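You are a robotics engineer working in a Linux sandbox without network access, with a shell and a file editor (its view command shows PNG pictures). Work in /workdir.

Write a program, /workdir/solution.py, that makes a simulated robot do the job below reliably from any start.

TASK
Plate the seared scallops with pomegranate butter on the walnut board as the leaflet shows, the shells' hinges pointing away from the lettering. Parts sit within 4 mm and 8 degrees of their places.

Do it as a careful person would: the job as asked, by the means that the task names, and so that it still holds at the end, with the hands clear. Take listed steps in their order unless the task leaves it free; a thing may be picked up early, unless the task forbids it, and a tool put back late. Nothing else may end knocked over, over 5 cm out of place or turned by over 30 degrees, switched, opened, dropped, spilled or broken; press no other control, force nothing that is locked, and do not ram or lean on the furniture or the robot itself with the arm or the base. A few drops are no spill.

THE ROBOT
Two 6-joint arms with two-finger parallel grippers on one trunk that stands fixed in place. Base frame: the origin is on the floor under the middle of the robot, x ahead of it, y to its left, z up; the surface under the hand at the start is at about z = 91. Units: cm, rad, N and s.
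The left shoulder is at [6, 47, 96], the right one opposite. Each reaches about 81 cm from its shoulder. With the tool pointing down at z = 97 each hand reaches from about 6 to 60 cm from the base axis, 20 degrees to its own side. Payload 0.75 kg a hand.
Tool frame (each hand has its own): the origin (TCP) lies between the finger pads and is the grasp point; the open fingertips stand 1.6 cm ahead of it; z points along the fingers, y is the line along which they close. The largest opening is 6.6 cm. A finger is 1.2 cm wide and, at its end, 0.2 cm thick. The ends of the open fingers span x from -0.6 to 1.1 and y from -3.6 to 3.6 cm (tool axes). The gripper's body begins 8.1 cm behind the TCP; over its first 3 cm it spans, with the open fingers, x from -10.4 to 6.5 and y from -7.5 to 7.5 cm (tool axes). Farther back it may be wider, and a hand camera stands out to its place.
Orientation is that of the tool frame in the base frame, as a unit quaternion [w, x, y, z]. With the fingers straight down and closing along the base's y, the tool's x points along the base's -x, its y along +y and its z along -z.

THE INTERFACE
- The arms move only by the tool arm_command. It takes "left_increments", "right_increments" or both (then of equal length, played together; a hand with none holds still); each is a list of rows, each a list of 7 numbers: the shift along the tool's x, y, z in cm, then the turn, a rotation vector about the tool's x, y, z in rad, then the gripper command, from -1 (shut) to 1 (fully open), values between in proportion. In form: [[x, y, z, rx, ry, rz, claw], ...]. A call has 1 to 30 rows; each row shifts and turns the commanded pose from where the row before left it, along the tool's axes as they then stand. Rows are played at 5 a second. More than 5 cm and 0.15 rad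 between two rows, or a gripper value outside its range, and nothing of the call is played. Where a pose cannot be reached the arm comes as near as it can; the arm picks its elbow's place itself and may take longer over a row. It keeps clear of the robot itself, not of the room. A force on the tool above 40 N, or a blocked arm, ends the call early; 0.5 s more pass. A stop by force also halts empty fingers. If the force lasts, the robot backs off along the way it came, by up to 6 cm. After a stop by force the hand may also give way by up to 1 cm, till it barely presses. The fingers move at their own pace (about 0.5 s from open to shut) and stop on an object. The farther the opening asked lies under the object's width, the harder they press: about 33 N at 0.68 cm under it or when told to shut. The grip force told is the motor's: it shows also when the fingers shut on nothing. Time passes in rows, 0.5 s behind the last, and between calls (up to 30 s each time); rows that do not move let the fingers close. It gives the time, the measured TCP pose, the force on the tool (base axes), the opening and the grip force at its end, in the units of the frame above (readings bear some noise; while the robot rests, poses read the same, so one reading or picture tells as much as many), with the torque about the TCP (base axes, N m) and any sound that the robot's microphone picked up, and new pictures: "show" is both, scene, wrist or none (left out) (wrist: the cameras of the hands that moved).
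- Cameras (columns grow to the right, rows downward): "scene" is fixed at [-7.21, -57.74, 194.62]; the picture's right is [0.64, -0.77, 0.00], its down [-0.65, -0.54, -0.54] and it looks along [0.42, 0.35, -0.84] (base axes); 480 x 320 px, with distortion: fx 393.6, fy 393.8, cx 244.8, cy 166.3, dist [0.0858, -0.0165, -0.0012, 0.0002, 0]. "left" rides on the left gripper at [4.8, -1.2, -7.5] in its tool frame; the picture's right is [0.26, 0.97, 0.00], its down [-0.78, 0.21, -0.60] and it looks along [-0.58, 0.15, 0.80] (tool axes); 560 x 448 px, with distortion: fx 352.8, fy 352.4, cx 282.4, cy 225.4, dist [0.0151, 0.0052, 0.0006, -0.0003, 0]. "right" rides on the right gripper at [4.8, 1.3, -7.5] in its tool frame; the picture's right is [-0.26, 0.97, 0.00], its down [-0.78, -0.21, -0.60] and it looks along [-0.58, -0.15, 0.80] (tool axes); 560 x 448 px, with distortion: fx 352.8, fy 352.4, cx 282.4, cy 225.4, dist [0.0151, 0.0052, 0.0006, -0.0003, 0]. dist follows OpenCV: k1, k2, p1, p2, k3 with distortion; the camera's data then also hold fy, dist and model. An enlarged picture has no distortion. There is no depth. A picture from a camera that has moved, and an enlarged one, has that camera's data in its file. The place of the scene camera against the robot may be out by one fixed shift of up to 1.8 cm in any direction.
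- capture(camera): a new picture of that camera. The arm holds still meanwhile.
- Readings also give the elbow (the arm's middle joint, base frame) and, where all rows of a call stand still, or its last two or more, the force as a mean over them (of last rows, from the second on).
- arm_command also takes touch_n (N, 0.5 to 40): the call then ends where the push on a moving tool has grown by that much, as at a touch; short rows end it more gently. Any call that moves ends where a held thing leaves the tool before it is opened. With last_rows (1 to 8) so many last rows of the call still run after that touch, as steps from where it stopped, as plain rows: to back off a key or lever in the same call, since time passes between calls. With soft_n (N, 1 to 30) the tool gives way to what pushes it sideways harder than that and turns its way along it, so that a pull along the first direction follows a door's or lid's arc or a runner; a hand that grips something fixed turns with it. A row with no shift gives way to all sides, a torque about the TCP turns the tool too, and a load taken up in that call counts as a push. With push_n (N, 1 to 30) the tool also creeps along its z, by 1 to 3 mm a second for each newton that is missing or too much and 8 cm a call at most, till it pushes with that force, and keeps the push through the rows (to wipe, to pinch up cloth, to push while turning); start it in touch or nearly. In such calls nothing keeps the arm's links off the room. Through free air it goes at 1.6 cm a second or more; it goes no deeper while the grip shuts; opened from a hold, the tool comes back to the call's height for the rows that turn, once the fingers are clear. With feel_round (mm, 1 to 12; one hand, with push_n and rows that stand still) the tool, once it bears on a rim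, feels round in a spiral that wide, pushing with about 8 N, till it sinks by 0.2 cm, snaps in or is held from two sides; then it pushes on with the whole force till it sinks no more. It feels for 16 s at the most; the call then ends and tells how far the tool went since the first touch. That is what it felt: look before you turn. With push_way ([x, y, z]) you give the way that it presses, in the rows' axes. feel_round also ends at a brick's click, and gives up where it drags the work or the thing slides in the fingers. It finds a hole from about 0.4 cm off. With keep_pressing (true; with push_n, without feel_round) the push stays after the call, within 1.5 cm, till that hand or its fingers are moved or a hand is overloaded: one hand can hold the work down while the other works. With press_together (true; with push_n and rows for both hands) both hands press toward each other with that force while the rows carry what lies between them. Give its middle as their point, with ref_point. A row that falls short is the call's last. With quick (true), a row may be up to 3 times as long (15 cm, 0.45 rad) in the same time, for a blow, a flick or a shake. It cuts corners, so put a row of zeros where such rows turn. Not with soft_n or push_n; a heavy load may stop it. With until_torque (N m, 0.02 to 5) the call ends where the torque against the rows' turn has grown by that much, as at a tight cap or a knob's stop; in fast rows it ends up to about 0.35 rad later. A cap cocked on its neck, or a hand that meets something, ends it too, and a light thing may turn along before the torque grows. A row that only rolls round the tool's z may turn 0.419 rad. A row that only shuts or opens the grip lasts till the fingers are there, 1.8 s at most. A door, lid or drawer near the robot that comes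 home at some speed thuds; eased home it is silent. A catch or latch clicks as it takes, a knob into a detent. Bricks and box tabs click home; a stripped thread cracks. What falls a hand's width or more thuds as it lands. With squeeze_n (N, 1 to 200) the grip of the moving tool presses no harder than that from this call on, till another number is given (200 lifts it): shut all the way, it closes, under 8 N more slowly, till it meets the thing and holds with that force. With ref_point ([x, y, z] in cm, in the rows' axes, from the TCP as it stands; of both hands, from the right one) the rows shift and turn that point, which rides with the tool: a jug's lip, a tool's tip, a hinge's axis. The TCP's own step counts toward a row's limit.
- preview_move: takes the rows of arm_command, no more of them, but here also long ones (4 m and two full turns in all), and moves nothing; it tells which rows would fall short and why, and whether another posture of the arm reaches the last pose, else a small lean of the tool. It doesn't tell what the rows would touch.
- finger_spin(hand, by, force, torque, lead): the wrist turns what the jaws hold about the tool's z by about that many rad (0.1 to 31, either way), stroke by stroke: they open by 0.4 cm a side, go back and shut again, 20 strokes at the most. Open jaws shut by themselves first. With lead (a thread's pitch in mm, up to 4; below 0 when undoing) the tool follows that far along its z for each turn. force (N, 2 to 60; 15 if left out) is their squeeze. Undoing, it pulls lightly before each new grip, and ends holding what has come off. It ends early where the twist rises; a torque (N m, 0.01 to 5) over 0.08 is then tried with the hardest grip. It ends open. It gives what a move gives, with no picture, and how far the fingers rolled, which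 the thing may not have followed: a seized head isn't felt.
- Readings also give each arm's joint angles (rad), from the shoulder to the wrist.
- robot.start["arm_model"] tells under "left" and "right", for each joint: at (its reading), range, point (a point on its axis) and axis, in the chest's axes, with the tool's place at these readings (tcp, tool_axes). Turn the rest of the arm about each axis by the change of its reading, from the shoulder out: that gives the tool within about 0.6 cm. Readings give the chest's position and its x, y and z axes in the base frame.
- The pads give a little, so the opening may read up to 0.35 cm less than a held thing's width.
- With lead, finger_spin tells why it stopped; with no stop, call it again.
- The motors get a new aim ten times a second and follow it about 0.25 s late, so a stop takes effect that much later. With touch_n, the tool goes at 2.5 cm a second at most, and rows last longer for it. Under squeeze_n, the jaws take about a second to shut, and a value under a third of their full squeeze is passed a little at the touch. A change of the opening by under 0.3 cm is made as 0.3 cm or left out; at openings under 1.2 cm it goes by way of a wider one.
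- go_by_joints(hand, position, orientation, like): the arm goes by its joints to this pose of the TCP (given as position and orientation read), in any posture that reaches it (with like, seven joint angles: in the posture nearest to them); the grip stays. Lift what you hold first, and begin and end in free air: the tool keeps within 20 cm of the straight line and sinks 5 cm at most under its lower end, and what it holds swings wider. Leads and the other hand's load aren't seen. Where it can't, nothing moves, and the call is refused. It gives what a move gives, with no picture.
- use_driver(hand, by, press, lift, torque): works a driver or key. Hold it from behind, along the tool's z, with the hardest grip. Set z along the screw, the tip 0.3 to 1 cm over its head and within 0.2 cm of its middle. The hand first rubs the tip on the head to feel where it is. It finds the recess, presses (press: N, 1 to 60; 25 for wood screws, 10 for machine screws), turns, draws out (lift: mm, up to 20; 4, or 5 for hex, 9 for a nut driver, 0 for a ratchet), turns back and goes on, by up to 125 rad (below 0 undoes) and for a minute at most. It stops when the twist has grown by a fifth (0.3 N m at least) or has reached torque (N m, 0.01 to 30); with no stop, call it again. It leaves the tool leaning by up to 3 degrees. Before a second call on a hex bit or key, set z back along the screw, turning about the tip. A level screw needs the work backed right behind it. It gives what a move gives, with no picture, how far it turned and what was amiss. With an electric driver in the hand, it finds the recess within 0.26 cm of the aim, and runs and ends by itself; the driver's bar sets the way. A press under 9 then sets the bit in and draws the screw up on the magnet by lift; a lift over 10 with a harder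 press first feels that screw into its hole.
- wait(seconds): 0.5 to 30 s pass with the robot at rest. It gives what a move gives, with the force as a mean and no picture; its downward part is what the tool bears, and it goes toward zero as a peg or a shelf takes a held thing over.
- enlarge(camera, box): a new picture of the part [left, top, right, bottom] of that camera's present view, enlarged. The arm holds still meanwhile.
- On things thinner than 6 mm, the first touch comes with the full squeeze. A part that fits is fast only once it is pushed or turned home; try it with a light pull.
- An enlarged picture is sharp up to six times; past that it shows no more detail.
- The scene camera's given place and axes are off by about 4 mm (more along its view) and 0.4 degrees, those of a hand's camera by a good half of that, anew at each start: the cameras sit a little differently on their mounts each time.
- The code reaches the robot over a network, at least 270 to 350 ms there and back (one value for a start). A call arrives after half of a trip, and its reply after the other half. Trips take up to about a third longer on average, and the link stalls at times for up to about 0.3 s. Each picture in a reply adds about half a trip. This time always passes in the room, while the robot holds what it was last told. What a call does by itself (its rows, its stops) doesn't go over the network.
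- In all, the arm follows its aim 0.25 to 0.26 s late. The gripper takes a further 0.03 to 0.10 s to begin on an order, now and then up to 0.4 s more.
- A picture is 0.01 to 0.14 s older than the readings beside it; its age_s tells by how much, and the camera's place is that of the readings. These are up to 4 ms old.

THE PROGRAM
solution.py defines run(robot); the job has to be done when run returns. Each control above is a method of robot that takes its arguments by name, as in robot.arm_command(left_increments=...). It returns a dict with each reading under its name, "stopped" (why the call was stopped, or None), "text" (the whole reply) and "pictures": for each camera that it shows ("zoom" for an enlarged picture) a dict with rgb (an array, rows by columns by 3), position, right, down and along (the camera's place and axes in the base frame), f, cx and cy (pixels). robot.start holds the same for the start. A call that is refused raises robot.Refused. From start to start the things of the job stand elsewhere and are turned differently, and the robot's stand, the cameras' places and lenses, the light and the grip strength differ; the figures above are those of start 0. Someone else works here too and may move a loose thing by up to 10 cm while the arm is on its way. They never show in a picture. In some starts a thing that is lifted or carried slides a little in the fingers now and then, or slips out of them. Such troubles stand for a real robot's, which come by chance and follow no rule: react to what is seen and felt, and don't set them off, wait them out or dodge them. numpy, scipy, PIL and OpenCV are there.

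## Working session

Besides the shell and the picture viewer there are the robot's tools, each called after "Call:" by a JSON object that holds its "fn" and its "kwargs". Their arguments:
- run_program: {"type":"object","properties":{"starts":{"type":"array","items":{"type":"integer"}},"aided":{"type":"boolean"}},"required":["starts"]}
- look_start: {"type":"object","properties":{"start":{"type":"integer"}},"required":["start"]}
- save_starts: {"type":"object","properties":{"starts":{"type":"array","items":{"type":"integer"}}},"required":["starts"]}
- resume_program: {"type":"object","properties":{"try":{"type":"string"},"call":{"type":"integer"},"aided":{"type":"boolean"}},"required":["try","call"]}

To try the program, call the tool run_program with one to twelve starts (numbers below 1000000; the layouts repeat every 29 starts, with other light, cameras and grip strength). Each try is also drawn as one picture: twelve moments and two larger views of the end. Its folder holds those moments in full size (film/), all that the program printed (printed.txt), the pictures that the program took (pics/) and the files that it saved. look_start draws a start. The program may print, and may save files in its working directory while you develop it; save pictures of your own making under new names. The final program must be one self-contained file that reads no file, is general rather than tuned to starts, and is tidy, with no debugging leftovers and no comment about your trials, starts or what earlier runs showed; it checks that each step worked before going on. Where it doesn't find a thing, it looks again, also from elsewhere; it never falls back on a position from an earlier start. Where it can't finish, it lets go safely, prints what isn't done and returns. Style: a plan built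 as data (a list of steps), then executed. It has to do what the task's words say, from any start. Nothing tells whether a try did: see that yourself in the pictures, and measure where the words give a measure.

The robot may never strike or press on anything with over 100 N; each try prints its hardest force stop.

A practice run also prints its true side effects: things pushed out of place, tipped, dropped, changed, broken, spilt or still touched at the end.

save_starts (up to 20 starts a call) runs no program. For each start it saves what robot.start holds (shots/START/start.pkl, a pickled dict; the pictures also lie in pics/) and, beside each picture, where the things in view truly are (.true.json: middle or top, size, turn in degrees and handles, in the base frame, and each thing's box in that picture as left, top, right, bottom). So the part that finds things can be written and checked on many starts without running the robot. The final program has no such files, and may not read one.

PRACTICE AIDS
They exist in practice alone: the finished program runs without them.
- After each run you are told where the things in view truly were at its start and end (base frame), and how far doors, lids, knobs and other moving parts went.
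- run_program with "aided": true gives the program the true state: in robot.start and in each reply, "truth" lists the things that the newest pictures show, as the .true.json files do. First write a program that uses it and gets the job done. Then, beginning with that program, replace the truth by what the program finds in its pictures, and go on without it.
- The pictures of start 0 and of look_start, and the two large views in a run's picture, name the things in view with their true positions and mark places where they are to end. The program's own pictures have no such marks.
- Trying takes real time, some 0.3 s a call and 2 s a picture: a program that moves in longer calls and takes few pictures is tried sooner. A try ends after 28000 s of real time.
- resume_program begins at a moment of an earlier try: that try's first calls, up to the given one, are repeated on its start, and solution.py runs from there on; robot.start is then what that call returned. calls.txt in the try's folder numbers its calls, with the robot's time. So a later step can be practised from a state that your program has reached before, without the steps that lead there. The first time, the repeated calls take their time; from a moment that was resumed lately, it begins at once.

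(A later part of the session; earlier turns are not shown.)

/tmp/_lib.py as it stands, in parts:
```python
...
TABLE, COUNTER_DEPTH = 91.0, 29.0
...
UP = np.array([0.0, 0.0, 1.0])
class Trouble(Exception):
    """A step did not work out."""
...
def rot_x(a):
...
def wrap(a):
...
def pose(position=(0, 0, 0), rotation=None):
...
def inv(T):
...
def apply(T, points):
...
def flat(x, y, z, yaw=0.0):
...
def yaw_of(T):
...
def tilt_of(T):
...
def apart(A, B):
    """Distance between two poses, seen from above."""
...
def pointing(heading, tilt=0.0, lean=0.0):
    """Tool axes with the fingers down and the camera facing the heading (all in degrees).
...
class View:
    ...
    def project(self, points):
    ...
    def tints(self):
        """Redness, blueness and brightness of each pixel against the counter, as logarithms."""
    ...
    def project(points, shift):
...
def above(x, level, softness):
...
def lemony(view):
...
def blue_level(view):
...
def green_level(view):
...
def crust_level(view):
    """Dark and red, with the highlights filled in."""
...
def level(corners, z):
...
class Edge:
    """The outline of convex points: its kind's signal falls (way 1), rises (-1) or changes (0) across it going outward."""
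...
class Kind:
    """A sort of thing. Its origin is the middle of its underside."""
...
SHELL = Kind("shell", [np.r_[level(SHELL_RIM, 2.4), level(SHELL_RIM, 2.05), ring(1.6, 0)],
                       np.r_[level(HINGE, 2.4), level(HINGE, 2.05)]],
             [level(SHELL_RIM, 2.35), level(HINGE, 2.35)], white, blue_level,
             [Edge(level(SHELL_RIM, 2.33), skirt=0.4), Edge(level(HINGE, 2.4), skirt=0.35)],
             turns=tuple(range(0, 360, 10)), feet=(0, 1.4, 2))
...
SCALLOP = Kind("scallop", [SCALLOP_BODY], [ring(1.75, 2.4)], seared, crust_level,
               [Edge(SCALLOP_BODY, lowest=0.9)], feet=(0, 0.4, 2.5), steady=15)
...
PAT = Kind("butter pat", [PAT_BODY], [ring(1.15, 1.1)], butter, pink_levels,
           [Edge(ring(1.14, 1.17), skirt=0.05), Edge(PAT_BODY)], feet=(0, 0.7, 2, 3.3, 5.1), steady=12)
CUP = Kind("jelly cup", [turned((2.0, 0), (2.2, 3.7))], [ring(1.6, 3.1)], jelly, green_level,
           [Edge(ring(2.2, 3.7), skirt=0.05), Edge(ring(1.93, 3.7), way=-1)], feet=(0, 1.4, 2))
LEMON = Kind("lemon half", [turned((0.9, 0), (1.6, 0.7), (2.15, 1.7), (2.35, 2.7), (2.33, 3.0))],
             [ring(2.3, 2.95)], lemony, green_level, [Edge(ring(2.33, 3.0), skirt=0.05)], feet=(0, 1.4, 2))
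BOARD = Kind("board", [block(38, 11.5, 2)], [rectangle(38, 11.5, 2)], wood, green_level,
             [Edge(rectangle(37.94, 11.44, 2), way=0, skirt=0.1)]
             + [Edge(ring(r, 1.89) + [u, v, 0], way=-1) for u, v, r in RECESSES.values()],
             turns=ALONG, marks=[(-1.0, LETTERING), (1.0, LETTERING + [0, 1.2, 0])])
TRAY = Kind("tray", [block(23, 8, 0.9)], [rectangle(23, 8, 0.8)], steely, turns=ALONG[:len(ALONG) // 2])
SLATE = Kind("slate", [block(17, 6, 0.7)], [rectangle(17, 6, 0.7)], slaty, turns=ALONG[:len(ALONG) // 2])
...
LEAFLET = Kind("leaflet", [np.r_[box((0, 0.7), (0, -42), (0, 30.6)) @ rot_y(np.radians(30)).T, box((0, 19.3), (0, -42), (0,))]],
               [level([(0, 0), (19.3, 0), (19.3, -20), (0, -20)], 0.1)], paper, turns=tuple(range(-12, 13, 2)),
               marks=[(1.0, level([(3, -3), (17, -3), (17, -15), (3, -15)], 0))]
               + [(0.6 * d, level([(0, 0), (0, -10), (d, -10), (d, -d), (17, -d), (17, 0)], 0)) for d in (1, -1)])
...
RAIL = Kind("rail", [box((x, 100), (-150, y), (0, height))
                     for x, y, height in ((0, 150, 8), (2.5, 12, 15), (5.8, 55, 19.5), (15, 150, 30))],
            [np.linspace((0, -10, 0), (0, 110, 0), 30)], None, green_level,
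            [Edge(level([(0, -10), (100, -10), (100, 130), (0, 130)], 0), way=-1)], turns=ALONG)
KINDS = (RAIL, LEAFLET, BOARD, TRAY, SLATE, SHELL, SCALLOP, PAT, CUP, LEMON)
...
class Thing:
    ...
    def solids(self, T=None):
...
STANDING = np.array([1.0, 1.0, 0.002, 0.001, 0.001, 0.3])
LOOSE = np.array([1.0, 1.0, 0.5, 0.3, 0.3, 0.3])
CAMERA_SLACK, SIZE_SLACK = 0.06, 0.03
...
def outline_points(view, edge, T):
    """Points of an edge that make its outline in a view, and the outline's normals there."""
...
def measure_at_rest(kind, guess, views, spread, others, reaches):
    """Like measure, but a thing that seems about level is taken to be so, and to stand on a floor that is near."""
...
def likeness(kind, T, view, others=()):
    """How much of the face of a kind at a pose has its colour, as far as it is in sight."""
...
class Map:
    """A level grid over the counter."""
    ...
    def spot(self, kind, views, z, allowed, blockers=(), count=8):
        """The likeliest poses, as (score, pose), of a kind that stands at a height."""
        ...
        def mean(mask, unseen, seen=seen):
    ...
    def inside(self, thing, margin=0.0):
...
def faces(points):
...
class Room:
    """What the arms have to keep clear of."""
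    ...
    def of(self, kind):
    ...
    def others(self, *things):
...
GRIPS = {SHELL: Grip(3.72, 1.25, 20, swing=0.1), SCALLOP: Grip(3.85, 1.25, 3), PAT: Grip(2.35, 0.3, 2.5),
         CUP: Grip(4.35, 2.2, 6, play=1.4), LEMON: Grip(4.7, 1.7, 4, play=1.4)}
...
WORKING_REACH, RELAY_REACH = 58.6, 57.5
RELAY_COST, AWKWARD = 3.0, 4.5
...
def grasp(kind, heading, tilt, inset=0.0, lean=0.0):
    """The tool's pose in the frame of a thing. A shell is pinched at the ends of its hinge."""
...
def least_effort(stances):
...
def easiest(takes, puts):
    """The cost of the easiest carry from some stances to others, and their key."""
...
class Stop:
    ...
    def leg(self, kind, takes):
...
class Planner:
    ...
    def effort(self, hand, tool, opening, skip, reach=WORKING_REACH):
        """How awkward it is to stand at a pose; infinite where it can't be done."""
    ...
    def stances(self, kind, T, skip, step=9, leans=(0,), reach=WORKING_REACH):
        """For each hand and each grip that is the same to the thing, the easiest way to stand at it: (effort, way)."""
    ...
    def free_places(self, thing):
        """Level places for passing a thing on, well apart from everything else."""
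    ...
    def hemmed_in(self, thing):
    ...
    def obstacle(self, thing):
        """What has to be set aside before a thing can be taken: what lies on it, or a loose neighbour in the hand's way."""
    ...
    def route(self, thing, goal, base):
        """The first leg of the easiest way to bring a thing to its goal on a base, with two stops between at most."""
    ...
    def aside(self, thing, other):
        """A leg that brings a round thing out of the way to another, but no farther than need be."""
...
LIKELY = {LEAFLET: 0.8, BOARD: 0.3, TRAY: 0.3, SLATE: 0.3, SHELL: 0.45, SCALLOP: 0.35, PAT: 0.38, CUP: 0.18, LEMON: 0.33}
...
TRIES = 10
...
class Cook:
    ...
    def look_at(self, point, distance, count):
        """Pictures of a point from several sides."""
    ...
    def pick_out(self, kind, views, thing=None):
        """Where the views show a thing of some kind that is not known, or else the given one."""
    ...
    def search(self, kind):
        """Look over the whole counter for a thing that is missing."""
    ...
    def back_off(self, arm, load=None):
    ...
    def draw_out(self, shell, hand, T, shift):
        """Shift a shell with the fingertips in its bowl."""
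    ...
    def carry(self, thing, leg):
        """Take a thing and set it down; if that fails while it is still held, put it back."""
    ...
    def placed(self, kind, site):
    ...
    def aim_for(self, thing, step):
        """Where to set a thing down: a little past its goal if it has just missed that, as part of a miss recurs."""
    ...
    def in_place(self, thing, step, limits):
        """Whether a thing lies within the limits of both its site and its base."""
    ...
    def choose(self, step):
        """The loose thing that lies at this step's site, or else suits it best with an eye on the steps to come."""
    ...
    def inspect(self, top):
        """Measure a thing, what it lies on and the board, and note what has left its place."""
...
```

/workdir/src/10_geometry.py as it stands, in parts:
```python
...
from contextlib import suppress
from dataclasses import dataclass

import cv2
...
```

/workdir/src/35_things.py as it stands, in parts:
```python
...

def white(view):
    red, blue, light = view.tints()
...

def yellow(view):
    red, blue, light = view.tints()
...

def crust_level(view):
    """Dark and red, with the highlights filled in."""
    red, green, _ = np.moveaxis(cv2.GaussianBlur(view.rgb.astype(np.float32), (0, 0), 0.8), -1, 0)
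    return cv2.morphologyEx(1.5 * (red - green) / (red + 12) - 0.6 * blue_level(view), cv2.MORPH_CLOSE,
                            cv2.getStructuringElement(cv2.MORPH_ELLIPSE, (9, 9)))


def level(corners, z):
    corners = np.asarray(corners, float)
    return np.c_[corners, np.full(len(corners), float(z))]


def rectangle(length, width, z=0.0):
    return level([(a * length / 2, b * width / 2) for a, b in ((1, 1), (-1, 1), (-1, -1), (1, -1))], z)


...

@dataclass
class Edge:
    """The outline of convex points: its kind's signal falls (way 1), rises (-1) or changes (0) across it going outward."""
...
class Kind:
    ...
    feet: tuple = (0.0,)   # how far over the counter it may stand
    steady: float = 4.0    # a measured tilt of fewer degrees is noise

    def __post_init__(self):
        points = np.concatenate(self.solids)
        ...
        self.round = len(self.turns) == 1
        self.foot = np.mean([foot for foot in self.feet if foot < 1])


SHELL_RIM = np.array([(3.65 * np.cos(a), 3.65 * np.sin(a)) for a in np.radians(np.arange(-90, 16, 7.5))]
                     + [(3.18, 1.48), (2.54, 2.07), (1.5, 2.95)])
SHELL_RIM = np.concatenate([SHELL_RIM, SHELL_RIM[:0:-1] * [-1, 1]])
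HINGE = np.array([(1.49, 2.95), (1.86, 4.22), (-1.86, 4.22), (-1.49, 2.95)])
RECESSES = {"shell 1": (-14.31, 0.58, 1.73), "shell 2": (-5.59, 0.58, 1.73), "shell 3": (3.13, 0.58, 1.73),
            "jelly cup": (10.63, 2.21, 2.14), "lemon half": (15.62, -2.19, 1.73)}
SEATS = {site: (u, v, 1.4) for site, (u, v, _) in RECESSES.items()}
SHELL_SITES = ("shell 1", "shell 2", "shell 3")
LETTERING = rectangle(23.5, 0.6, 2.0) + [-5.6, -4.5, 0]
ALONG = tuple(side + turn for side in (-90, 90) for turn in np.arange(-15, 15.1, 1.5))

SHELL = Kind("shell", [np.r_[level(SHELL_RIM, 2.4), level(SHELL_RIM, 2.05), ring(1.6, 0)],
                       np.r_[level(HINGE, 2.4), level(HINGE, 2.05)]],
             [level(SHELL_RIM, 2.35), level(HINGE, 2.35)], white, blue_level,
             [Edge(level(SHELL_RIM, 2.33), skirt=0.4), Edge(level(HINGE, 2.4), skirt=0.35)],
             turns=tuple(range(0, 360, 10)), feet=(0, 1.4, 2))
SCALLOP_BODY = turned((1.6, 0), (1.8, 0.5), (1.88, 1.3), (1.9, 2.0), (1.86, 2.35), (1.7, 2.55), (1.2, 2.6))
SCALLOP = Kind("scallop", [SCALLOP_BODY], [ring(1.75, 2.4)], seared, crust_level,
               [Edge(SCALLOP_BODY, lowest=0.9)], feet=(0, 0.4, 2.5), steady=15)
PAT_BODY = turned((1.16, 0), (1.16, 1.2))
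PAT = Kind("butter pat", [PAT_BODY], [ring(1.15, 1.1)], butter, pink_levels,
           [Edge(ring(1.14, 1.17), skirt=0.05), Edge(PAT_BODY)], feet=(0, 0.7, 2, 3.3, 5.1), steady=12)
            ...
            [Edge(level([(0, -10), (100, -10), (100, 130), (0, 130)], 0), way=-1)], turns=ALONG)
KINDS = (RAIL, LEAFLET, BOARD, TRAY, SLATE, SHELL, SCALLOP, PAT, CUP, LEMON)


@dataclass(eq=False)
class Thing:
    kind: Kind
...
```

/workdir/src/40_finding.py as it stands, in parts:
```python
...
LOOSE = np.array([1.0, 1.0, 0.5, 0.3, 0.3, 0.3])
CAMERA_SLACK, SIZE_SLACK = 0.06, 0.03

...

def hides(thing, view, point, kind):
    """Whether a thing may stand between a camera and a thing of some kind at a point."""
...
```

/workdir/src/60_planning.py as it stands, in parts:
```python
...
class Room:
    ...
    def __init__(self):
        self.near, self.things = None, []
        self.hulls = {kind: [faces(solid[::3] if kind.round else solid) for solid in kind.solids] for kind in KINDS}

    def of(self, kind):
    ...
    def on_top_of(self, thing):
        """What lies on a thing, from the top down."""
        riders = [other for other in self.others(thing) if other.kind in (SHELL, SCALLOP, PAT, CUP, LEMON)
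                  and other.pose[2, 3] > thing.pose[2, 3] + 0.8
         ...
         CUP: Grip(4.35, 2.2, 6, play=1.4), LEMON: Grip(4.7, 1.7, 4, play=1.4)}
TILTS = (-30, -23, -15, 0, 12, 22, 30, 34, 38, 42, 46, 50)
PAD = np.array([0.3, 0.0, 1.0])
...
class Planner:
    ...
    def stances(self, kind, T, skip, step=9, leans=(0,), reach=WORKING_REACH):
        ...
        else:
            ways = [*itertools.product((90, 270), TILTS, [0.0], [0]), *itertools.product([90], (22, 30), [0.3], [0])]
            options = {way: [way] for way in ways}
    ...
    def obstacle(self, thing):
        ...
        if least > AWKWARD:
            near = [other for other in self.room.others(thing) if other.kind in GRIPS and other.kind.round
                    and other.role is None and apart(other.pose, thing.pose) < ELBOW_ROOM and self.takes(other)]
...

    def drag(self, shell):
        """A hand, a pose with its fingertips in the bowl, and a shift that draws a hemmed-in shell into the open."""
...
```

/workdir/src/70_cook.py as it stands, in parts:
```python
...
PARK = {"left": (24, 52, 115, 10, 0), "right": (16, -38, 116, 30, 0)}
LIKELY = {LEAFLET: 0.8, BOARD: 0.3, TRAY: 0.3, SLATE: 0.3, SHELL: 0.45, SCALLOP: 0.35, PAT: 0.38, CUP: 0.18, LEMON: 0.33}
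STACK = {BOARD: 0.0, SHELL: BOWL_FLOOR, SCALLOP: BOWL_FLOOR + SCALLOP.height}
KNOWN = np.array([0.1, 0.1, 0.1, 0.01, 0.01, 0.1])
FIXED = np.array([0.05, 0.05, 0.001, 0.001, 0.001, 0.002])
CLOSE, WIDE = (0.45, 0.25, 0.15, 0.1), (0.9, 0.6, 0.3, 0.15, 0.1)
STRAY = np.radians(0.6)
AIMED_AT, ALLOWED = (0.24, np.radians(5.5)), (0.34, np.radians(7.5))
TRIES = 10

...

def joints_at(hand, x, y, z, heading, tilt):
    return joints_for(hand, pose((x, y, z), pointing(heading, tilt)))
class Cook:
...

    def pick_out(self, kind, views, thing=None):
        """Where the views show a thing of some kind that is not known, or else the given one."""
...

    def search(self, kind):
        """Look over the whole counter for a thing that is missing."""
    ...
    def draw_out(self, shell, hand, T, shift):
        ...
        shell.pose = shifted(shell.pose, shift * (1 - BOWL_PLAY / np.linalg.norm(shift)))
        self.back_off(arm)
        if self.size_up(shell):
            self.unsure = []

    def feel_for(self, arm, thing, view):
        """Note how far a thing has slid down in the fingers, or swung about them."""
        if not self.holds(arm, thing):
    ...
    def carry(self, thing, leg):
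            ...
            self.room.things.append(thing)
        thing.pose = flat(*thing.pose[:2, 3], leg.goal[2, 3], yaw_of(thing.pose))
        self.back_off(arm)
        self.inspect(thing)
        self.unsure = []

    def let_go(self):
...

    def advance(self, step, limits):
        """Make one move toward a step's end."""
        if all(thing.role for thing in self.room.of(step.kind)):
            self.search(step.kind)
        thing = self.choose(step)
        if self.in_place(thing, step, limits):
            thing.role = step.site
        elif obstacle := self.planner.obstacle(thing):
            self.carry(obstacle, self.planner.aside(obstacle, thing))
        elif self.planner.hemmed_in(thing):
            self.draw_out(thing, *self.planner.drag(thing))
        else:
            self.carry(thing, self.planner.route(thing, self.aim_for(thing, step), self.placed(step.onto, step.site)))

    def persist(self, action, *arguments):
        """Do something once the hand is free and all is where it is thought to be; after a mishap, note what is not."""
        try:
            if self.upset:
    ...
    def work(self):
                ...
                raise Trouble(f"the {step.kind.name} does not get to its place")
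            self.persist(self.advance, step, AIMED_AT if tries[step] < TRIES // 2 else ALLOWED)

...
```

View /tmp/a.png

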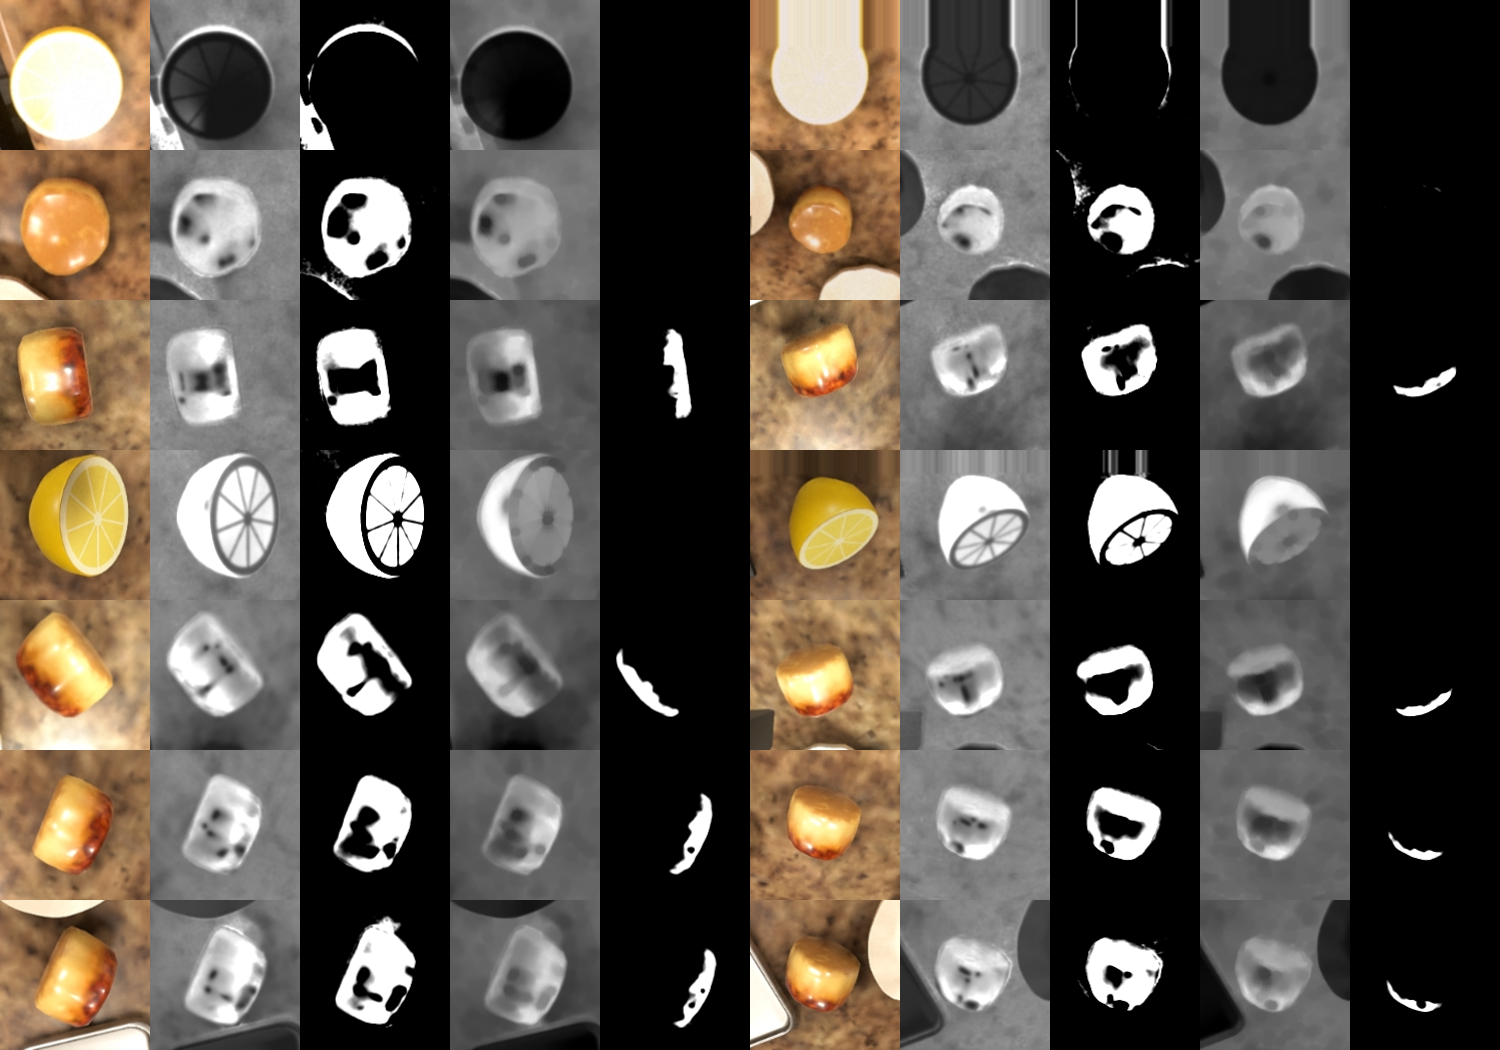

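```bash
cd /workdir && mkdir -p bak && cp -r src bak/src_023 && cd dev && python3 - <<'E'
from ed import *
sub(G,'from dataclasses import dataclass\n','from dataclasses import dataclass, replace\n')
sub(T,'''def yellow(view):''','''def golden(view):
    return filled(above(-view.tints()[1], 0.16, 0.12), 15)


def yellow(view):''')
sub(T,'''def white(view):''','''def filled(image, size):
    """An image without the dents that highlights make in it."""
    return cv2.morphologyEx(image, cv2.MORPH_CLOSE, cv2.getStructuringElement(cv2.MORPH_ELLIPSE, (size, size)))


def white(view):''')
between(T,'def crust_level','def level(','''def crust_level(view):
    """Dark and red."""
    red, green, _ = np.moveaxis(cv2.GaussianBlur(view.rgb.astype(np.float32), (0, 0), 0.8), -1, 0)
    return filled(1.5 * (red - green) / (red + 12) - 0.6 * blue_level(view), 9)


def gold_level(view):
    return filled(-1.5 * view.tints()[1], 15)


def peel_levels(view):
    return np.dstack([gold_level(view), green_level(view)])


''')
sub(T,'''    steady: float = 4.0    # a measured tilt of fewer degrees is noise
''','''    steady: float = 4.0    # a measured tilt of fewer degrees is noise
    fall: "Fall" = None    # how it has toppled, if it has
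''')
sub(T,'''        self.foot = np.mean([foot for foot in self.feet if foot < 1])

''','''        self.foot = np.mean([foot for foot in self.feet if foot < 1])
        self.upright = self.fall.kind if self.fall else self


@dataclass
class Fall:
    kind: Kind             # what has toppled
    frame: np.ndarray      # the pose of that kind in the frame of the toppled one
    waist: float           # height of the spot where it is best held
    limit: float           # let go leaning by fewer degrees, it drops toward upright


def toppled(kind, lean, limit, waist, colour, signal, rim=False):
    """A round kind that lies leaning about x by so many degrees. Its origin is under its waist."""
    R = rot_x(np.radians(lean))
    frame = pose((0, -waist * R[1, 2], -(kind.solids[0] @ R[2]).min()), R)
    body = apply(frame, kind.solids[0])
    middle, plan = body.mean(0), body[ConvexHull(body[:, :2]).vertices, :2]
    edges = [Edge(body, lowest=0.4)] + [Edge(apply(frame, kind.edges[0].points), way=0)] * rim
    return Kind(f"toppled {kind.name}", [body], [level(0.9 * plan + 0.1 * middle[:2], 0.6 * body[:, 2].max())],
                colour, signal, edges, turns=tuple(range(0, 360, 360 if lean == 180 else 30)), feet=kind.feet, steady=15,
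                fall=Fall(kind, frame, apply(frame, UP * waist)[2], limit))

''')
sub(T,'''KINDS = (RAIL, LEAFLET, BOARD, TRAY, SLATE, SHELL, SCALLOP, PAT, CUP, LEMON)
''','''KINDS = (RAIL, LEAFLET, BOARD, TRAY, SLATE, SHELL, SCALLOP, PAT, CUP, LEMON)
TOPPLED = (toppled(SCALLOP, 90, 27, 1.4, golden, gold_level), toppled(SCALLOP, 180, 115, 1.3, golden, gold_level),
           toppled(PAT, 90, 35, 0.6, butter, pink_levels), toppled(CUP, 94, 30, 2.1, white, blue_level, rim=True),
           toppled(LEMON, 53, 8, 2.4, yellow, peel_levels, rim=True), toppled(LEMON, 180, 108, 2.0, yellow, peel_levels))
''')
sub(F,'''def hides(''','''def measure_anew(kind, guess, views, others):
    """The merit and the fit of a kind whose pose is but roughly known. The colour of its top tells its ends apart."""
    options = []
    for yaw in np.radians(kind.turns[::2] if kind.fall else [0]):
        fit = measure_at_rest(kind, guess @ flat(0, 0, 0, yaw), views, STANDING if kind is BOARD else LOOSE, others, WIDE)
        top = fit.pose @ kind.fall.frame if kind.fall else fit.pose
        alike = np.nan_to_num([[likeness(k, T, view, others) for view in views] for k, T in ((kind, fit.pose), (kind.upright, top))])
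        if fit.share > 0.55 and fit.count > 60 and alike[0].max() > 0.3:
            options.append((fit.share + 0.3 * alike[0].max() + 0.2 * alike[1].mean(), fit))
    return max(options, key=lambda option: option[0], default=(0, None))


def hides(''')
sub(F,'''CAMERA_SLACK, SIZE''','''KNOWN = np.array([0.1, 0.1, 0.1, 0.01, 0.01, 0.1])
FIXED = np.array([0.05, 0.05, 0.001, 0.001, 0.001, 0.002])
CLOSE, WIDE = (0.45, 0.25, 0.15, 0.1), (0.9, 0.6, 0.3, 0.15, 0.1)
CAMERA_SLACK, SIZE''')
sub(K,'''KNOWN = np.array([0.1, 0.1, 0.1, 0.01, 0.01, 0.1])
FIXED = np.array([0.05, 0.05, 0.001, 0.001, 0.001, 0.002])
CLOSE, WIDE = (0.45, 0.25, 0.15, 0.1), (0.9, 0.6, 0.3, 0.15, 0.1)
''','')
sub(K,'''CUP: 0.18, LEMON: 0.33}
''','''CUP: 0.18, LEMON: 0.33,
          **dict.fromkeys(TOPPLED, 0.3)}
''')
between(K,'    def pick_out','    def search','''    def pick_out(self, thing, views):
        """Where and how the views may show a thing, apart from the others that are known: (kind, pose), likeliest first."""
        room, chart, upright = self.room, Map(), thing.kind.upright
        counter = (chart.grid[..., 0] > room.near) & (chart.grid[..., 0] < room.of(RAIL)[0].pose[0, 3])
        found = []
        for kind in [upright] + [kind for kind in TOPPLED if kind.upright is upright]:
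            places = []
            for z in [kind.foot] + [foot for foot in kind.feet if foot >= BOARD.height]:
                known = [other for other in room.others(thing) if in_the_way(other, upright, TABLE + z)]
                allowed = counter & ~np.any([chart.inside(other) for other in known], 0)
                places += chart.spot(kind, views, TABLE + z, allowed, known, 1)
            score, T = max(places, key=lambda place: place[0], default=(0, None))
            found.append((score - LIKELY[kind], kind, T))
        return [(kind, T) for lead, kind, T in sorted(found, key=lambda place: -place[0]) if lead > 0]

    def size_up(self, thing):
        """Measure from close by a thing whose place is roughly known; tells whether it is there."""
        views = self.look_at(apply(thing.pose, [0, 0, thing.kind.height / 2]), 15 if thing.kind is BOARD else 8, 3)
        options = [(*measure_anew(kind, T, views, self.room.others(thing)), kind)
                   for kind, T in [(thing.kind, thing.pose), *self.pick_out(thing, views)] if views]
        _, fit, kind = max(options, key=lambda option: option[0], default=(0, None, None))
        if fit:
            thing.kind, thing.pose = kind, fit.pose
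        return fit is not None

    def locate(self, thing, views):
        """Whether views from afar show a thing, and a look from close by bears them out."""
        tried = []
        for kind, T in self.pick_out(thing, views):
            if all(apart(T, other) > 3 for other in tried):
                tried.append(T)
                thing.kind, thing.pose = kind, T
                if self.size_up(thing):
                    return True
        return False

''')
sub(K,'''def joints_at(''','''def in_the_way(thing, kind, z):
    """Whether a known thing keeps one of some kind from standing in its place at a height."""
    if thing.kind is LEAFLET or thing.kind.upright is kind:
        return True
    if thing.kind is SHELL:
        return kind not in (SCALLOP, PAT, BOARD)
    return thing.kind in GRIPS and kind is not BOARD and thing.pose[2, 3] + thing.kind.height > z + 0.6


def joints_at(''')
sub(P,'''        self.hulls = {kind: [faces(solid[::3] if kind.round else solid) for solid in kind.solids] for kind in KINDS}
''','''        self.hulls = {kind: [faces(solid[::3] if kind.upright.round else solid) for solid in kind.solids]
                      for kind in KINDS + TOPPLED}
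''')
sub(P,'other.kind in (SHELL, SCALLOP, PAT, CUP, LEMON)','other.kind in GRIPS')
sub(P,'''TILTS = (''','''GRIPS.update({kind: replace(GRIPS[kind.upright], tips=max(kind.fall.waist - 0.75, 0.3)) for kind in TOPPLED})
TILTS = (''')
sub(P,'''*itertools.product([90], (22, 30), [0.3], [0])]''','''*itertools.product([90], (22, 30), [0.3] * (kind is SHELL), [0])]''')
sub(P,'''    def drag(self''','''    def upending(self, thing):
        """A leg that turns a toppled thing in the fingers toward upright, or else lays it where that can be done."""
        kind, takes = thing.kind, self.takes(thing)
        places = sorted((point for point, _ in self.free_places(thing) if point[0] > self.room.near + kind.radius + 3),
                        key=lambda point: np.linalg.norm(point - thing.pose[:3, 3]))
        turns = sorted(((effort + more, hand, way, tilt) for (hand, _), (effort, way) in takes.items()
                        for more, tilt in upending_tilts(kind, way)), key=lambda turn: turn[0])
        best = (np.inf, None)
        for cost, hand, way, tilt in turns[:6]:
            held = grasp(kind, *way[:3])
            for point, heading in itertools.product(places[:20], range(0, 360, 20)):
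                R = pointing(heading, tilt) @ held[:3, :3].T
                body = kind.solids[0] @ R.T
                goal = pose(point - [*body.mean(0)[:2], body[:, 2].min()], R)
                total = cost + self.effort(hand, goal @ held, GRIPS[kind].opening, (thing,), RELAY_REACH)
                total += 0.03 * apart(goal, thing.pose) + 0.01 * abs(wrap(np.radians(heading - way[0]) - yaw_of(thing.pose)))
                if total < best[0]:
                    best = total, Leg(hand, grasp(kind, *way), held, goal, None)
        if best[0] < 2 * AWKWARD:
            return best[1]
        for point, yaw in itertools.product(places[:12], np.radians(kind.turns)):
            stop = self.stop(thing, flat(*point, yaw), None)
            onward = least_effort({key: stance for key, stance in stop.stances.items() if upending_tilts(kind, stance[1])})
            total = easiest(takes, stop.stances)[0] + RELAY_COST + onward
            if total < best[0]:
                best = total, stop.leg(kind, takes)
        if best[1] is None:
            raise Trouble(f"no hand can stand the {kind.name} up")
        return best[1]

    def drag(self''')
sub(P,'''@dataclass
class Leg:''','''def upending_tilts(kind, way):
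    """The tool's tilts, each with a cost, at which a toppled thing that was taken some way drops toward upright."""
    axis = (inv(grasp(kind, *way[:3])) @ kind.fall.frame)[:3, 2]
    leans = {tilt: np.degrees(np.arccos(np.clip(pointing(0, tilt)[2] @ axis, -1, 1))) for tilt in TILTS}
    return [((lean - kind.fall.limit) / 15 + (tilt / 40) ** 2, tilt) for tilt, lean in leans.items() if lean < kind.fall.limit]


@dataclass
class Leg:''')
sub(K,'''        thing.pose = flat(*thing.pose[:2, 3], leg.goal[2, 3], yaw_of(thing.pose))
        self.back_off(arm)
        self.inspect(thing)
        self.unsure = []
''','''        self.back_off(arm)
        if not thing.kind.fall:
            thing.pose = flat(*thing.pose[:2, 3], leg.goal[2, 3], yaw_of(thing.pose))
            self.inspect(thing)
            self.unsure = []
''')
between(K,'    def advance','    def persist','''    def advance(self, step, limits):
        """Make one move toward a step's end."""
        if all(thing.role for thing in self.room.things if thing.kind.upright is step.kind):
            self.search(step.kind)
        thing = next((thing for thing in self.room.things if thing.kind.fall), None) or self.choose(step)
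        if thing.kind is step.kind and self.in_place(thing, step, limits):
            thing.role = step.site
        elif obstacle := self.planner.obstacle(thing):
            self.carry(obstacle, self.planner.aside(obstacle, thing))
        elif thing.kind.fall:
            self.carry(thing, self.planner.upending(thing))
        elif self.planner.hemmed_in(thing):
            self.draw_out(thing, *self.planner.drag(thing))
        else:
            self.carry(thing, self.planner.route(thing, self.aim_for(thing, step), self.placed(step.onto, step.site)))

''')
sub(K,'TRIES = 10','TRIES, FUSSY_TRIES = 14, 6')
sub(K,'tries[step] < TRIES // 2','tries[step] < FUSSY_TRIES')
E
cd .. && cat > dev/fall_eval.py <<'E'
import sys,time; sys.path.insert(0,'/workdir/dev')
from fallen import *
S=lib(); K={k.name:k for k in S.KINDS}; rows=[]
for run,c,get,X,R in cases(S,sys.argv[1]):
    cook=S.Cook.__new__(S.Cook); cook.room=S.Room(); cook.room.near=c['room_near']; cook.room.things=[S.Thing(K[k],T) for k,T in c['others']]
    th=S.Thing(K[c['kind']],S.flat(*c['at'])); cook.room.things.append(th); t=time.time(); tc=np.array(c['truth']['centre'])
    far=cook.pick_out(th,get(c['far'])); V=get(c['near'])
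    print(run[5:],c['kind'],'tilt',c['truth']['tilt'],'far:',[(k.name[:4],round(np.linalg.norm(T[:2,3]-tc[:2]),1)) for k,T in far])
    opts=[(*S.measure_anew(k,T,V,cook.room.others(th)),k) for k,T in far[:1]+cook.pick_out(th,V)]
    for m,f,k in opts:
        if f:
            U=f.pose@k.fall.frame if k.fall else f.pose
            print('     %-20s merit %.2f share %.2f n %d tilt %.0f lean %.0f err'%(k.name,m,f.share,f.count,np.degrees(S.tilt_of(f.pose)),np.degrees(S.tilt_of(U))),(S.apply(U,[0,0,k.upright.height/2])-tc).round(2),round(time.time()-t))
    m,f,k=max(opts,key=lambda o:o[0],default=(0,None,None)); row=[]
    for v in V:
        im=v.rgb[...,::-1].copy()
        if f:
            U=f.pose@k.fall.frame if k.fall else f.pose
            for e in k.edges:
                for p in v.project(S.apply(f.pose,S.outline_points(v,e,f.pose)[0])): cv2.circle(im,tuple(p.round().astype(int)),1,(0,255,0),-1)
            cv2.arrowedLine(im,*[tuple(v.project(S.apply(U,[0,0,z])).round().astype(int)) for z in (0,k.upright.height+1)],(255,0,0),2)
        row.append(cv2.getRectSubPix(im,(170,170),tuple(map(float,v.project(tc)))))
    rows.append(np.hstack(row+[row[0]*0]*(3-len(row))))
rows+=[rows[0]*0]*(-len(rows)%3)
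cv2.imwrite('/tmp/a.png',np.vstack([np.hstack(rows[i:i+3]) for i in range(0,len(rows),3)]))
E
python3 dev/fall_eval.py 'runs/024_*'
```

```text
024_start13 lemon half tilt 0 far: []
     lemon half           merit 1.36 share 0.95 n 201 tilt 0 lean 0 err [-0.44 -0.07  0.  ] 5
     toppled lemon half   merit 1.36 share 0.94 n 416 tilt 54 lean 1 err [-0.45 -0.06  0.09] 5
024_start13 jelly cup tilt 86 far: [('topp', np.float64(0.4))]
024_start13 scallop tilt 180 far: [('topp', np.float64(1.2)), ('topp', np.float64(1.0))]
     toppled scallop      merit 0.86 share 0.60 n 199 tilt 16 lean 105 err [-0.44 -0.07  0.29] 5
     toppled scallop      merit 0.99 share 0.73 n 199 tilt 31 lean 63 err [-0.43 -0.1   0.37] 5
     toppled scallop      merit 0.89 share 0.63 n 179 tilt 0 lean 180 err [-0.45 -0.15  0.4 ] 5
024_start13 butter pat tilt 90 far: [('topp', np.float64(0.4)), ('butt', np.float64(0.4))]
     toppled butter pat   merit 1.33 share 0.85 n 105 tilt 0 lean 90 err [-0.29  0.03 -0.04] 7
     toppled butter pat   merit 1.34 share 0.86 n 105 tilt 0 lean 90 err [-0.29  0.04 -0.04] 7
024_start19 butter pat tilt 90 far: [('topp', np.float64(0.7)), ('butt', np.float64(0.9))]
     toppled butter pat   merit 1.17 share 0.72 n 105 tilt 0 lean 90 err [ 0.64 -0.45 -0.04] 6
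     toppled butter pat   merit 1.17 share 0.72 n 105 tilt 0 lean 90 err [ 0.64 -0.45 -0.04] 6
024_start19 scallop tilt 90 far: [('topp', np.float64(0.8)), ('topp', np.float64(0.9))]
     toppled scallop      merit 1.10 share 0.82 n 200 tilt 0 lean 90 err [ 0.55 -0.57 -0.  ] 5
     toppled scallop      merit 1.11 share 0.83 n 200 tilt 0 lean 90 err [ 0.55 -0.57 -0.  ] 5
024_start3 lemon half tilt 53 far: [('lemo', np.float64(0.5)), ('topp', np.float64(0.4)), ('topp', np.float64(0.3))]
     toppled lemon half   merit 1.11 share 0.63 n 126 tilt 16 lean 164 err [-0.   -0.16  0.93] 5
     toppled lemon half   merit 1.38 share 0.89 n 448 tilt 0 lean 53 err [ 0.34 -0.25 -0.04] 5
024_start3 scallop tilt 90 far: [('topp', np.float64(0.5)), ('topp', np.float64(15.9))]
     toppled scallop      merit 1.04 share 0.66 n 206 tilt 0 lean 90 err [ 0.53 -0.12 -0.  ] 5
024_start3 butter pat tilt 90 far: [('topp', np.float64(0.5)), ('butt', np.float64(0.5))]
     toppled butter pat   merit 1.29 share 0.80 n 105 tilt 0 lean 90 err [ 0.53 -0.15 -0.04] 7
     toppled butter pat   merit 1.29 share 0.80 n 105 tilt 0 lean 90 err [ 0.53 -0.15 -0.04] 7
024_start3 butter pat tilt 90 far: [('topp', np.float64(0.7)), ('butt', np.float64(0.7))]
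     toppled butter pat   merit 1.22 share 0.79 n 105 tilt 0 lean 90 err [ 0.65 -0.07 -0.04] 7
     toppled butter pat   merit 1.22 share 0.79 n 105 tilt 0 lean 90 err [ 0.65 -0.07 -0.04] 7
024_start8 scallop tilt 90 far: [('topp', np.float64(0.2)), ('topp', np.float64(0.1))]
     toppled scallop      merit 1.11 share 0.73 n 196 tilt 0 lean 90 err [-0.07 -0.19  0.  ] 5
     toppled scallop      merit 1.09 share 0.71 n 196 tilt 0 lean 90 err [-0.06 -0.16  0.  ] 5
024_start8 butter pat tilt 90 far: [('topp', np.float64(0.2)), ('butt', np.float64(0.3))]
     toppled butter pat   merit 1.15 share 0.74 n 105 tilt 0 lean 90 err [-0.07 -0.18 -0.04] 8
     toppled butter pat   merit 1.15 share 0.74 n 105 tilt 0 lean 90 err [-0.07 -0.18 -0.04] 8
024_start8 scallop tilt 90 far: [('topp', np.float64(0.1)), ('topp', np.float64(0.1))]
     toppled scallop      merit 0.91 share 0.62 n 204 tilt 0 lean 90 err [-0.13 -0.19 -0.  ] 6
     toppled scallop      merit 0.91 share 0.62 n 204 tilt 0 lean 90 err [-0.13 -0.19 -0.  ] 6
024_start8 butter pat tilt 90 far: [('topp', np.float64(0.4)), ('butt', np.float64(0.6))]
     toppled butter pat   merit 1.27 share 0.81 n 105 tilt 0 lean 90 err [-0.33 -0.32 -0.04] 8
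     toppled butter pat   merit 1.24 share 0.82 n 105 tilt 0 lean 90 err [-0.33 -0.32 -0.04] 8
```

View /tmp/a.png

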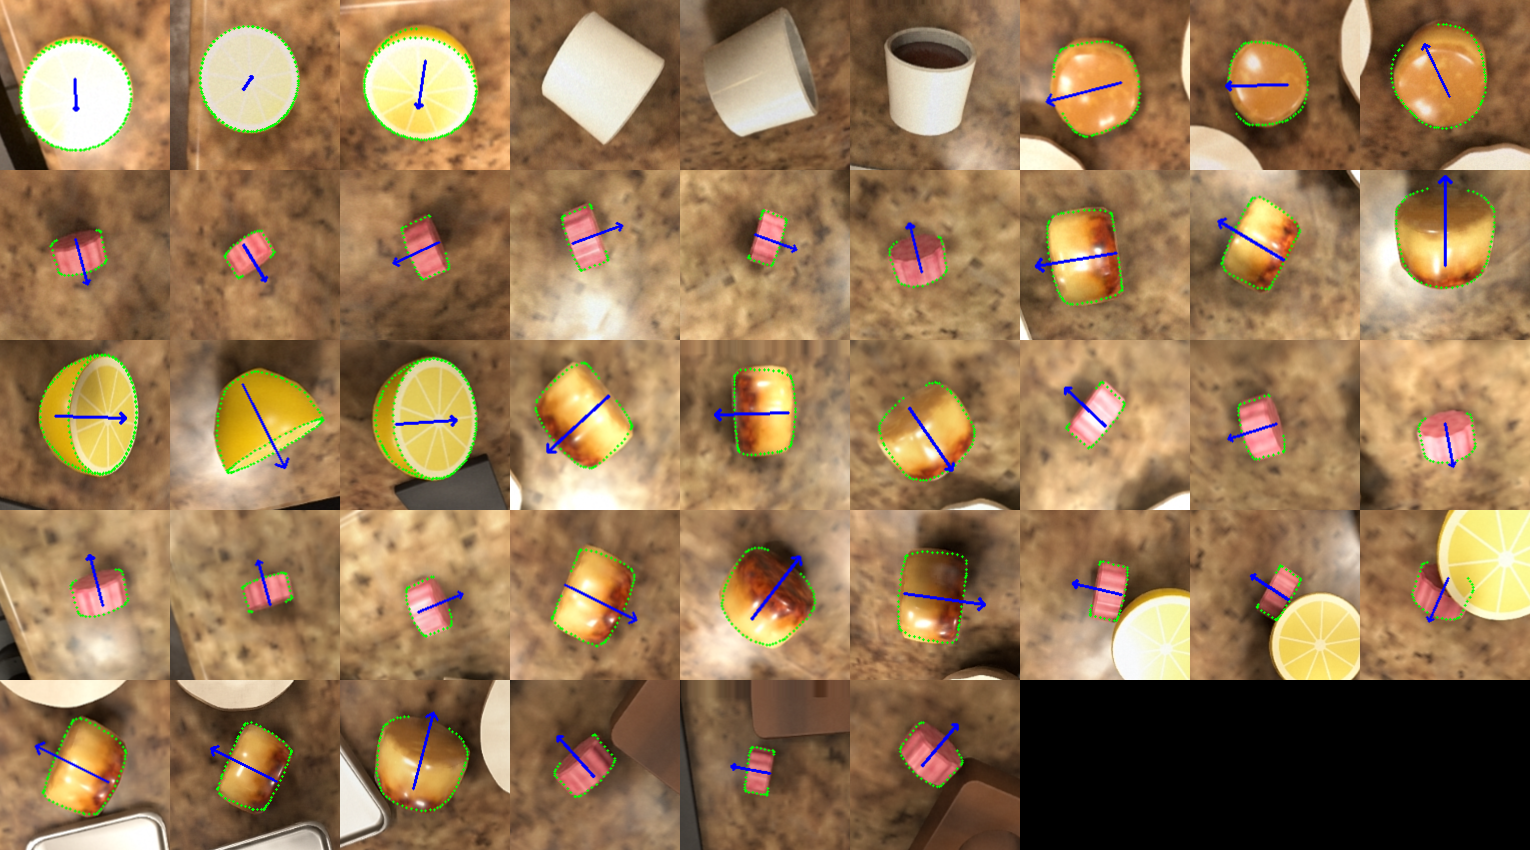

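```bash
cd /workdir && cat > /tmp/a.py <<'E'
import sys,time; sys.path.insert(0,'/workdir/dev')
from fallen import *
S=lib(); K={k.name:k for k in S.KINDS}; rows=[]
for run,c,get,X,R in cases(S,'runs/024_start13'):
    tc=np.array(c['truth']['centre']); V=get(c['near'])
    if c['kind']=='jelly cup':
        k=S.TOPPLED[3]
        for yaw in range(0,360,45):
            f=S.measure_at_rest(k,S.flat(*tc[:2],91,np.radians(yaw)),V,S.LOOSE,[],S.WIDE)
            print(yaw,f.pose[:3,3],np.degrees([S.yaw_of(f.pose),S.tilt_of(f.pose)]),round(f.share,2),f.count,np.round([S.likeness(k,f.pose,v) for v in V],2))
        print([[round(float(t[tuple(v.project(tc+[0,0,2]).astype(int)[::-1])]),2) for t in v.tints()] for v in V])
    if c['kind']=='lemon half':
        F=get(c['far']); print([[round(float(t[tuple(v.project(tc+[0,0,1.5]).astype(int)[::-1].clip(0,447))]),2) for t in v.tints()] for v in F+V], [v.rgb[tuple(v.project(tc+[0,1,1.5]).astype(int)[::-1].clip(0,447))] for v in F+V])
        rows=[np.hstack([v.rgb[...,::-1] for v in F]),np.hstack([np.dstack([(S.lemony(v)*255).astype(np.uint8)]*3) for v in F])]
cv2.imwrite('/tmp/a.png',cv2.resize(np.vstack(rows),None,fx=.6,fy=.6))
E
python3 /tmp/a.py
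```

```text
[[-0.32, 0.31, 0.69], [-0.27, 0.35, 0.59], [-0.33, 0.41, 0.73], [-0.33, 0.41, 0.73], [-0.28, 0.31, 0.57], [-0.29, 0.03, 0.57]] [array([253, 247, 209], dtype=uint8), array([235, 225, 205], dtype=uint8), array([255, 255, 255], dtype=uint8), array([252, 252, 238], dtype=uint8), array([229, 220, 183], dtype=uint8), array([253, 246, 140], dtype=uint8)]
0 [ 36.29 -17.73  90.8 ] [11.88 24.59] 0.58 453 [1.   0.96 0.73]
45 [ 37.38 -17.44  90.63] [25.11  0.  ] 0.39 465 [0.97 0.93 0.72]
90 [ 38.29 -17.23  90.23] [96.   17.38] 0.41 454 [0.98 0.91 0.75]
135 [ 37.53 -17.56  90.41] [125.37   0.  ] 0.36 466 [0.94 0.94 0.79]
180 [ 37.09 -17.34  91.  ] [-171.94    0.  ] 0.46 444 [1.   0.98 0.85]
225 [ 37.22 -17.55  90.32] [-148.91    0.  ] 0.36 440 [0.94 0.91 0.81]
270 [ 36.93 -17.46  91.51] [-80.65   0.  ] 0.44 451 [0.99 0.95 0.83]
315 [ 37.56 -17.73  90.51] [-45.81   0.  ] 0.36 453 [0.89 0.95 0.77]
[[-0.32, 0.35, 0.87], [-0.31, 0.41, 0.82], [-0.32, 0.41, 0.86]]
```

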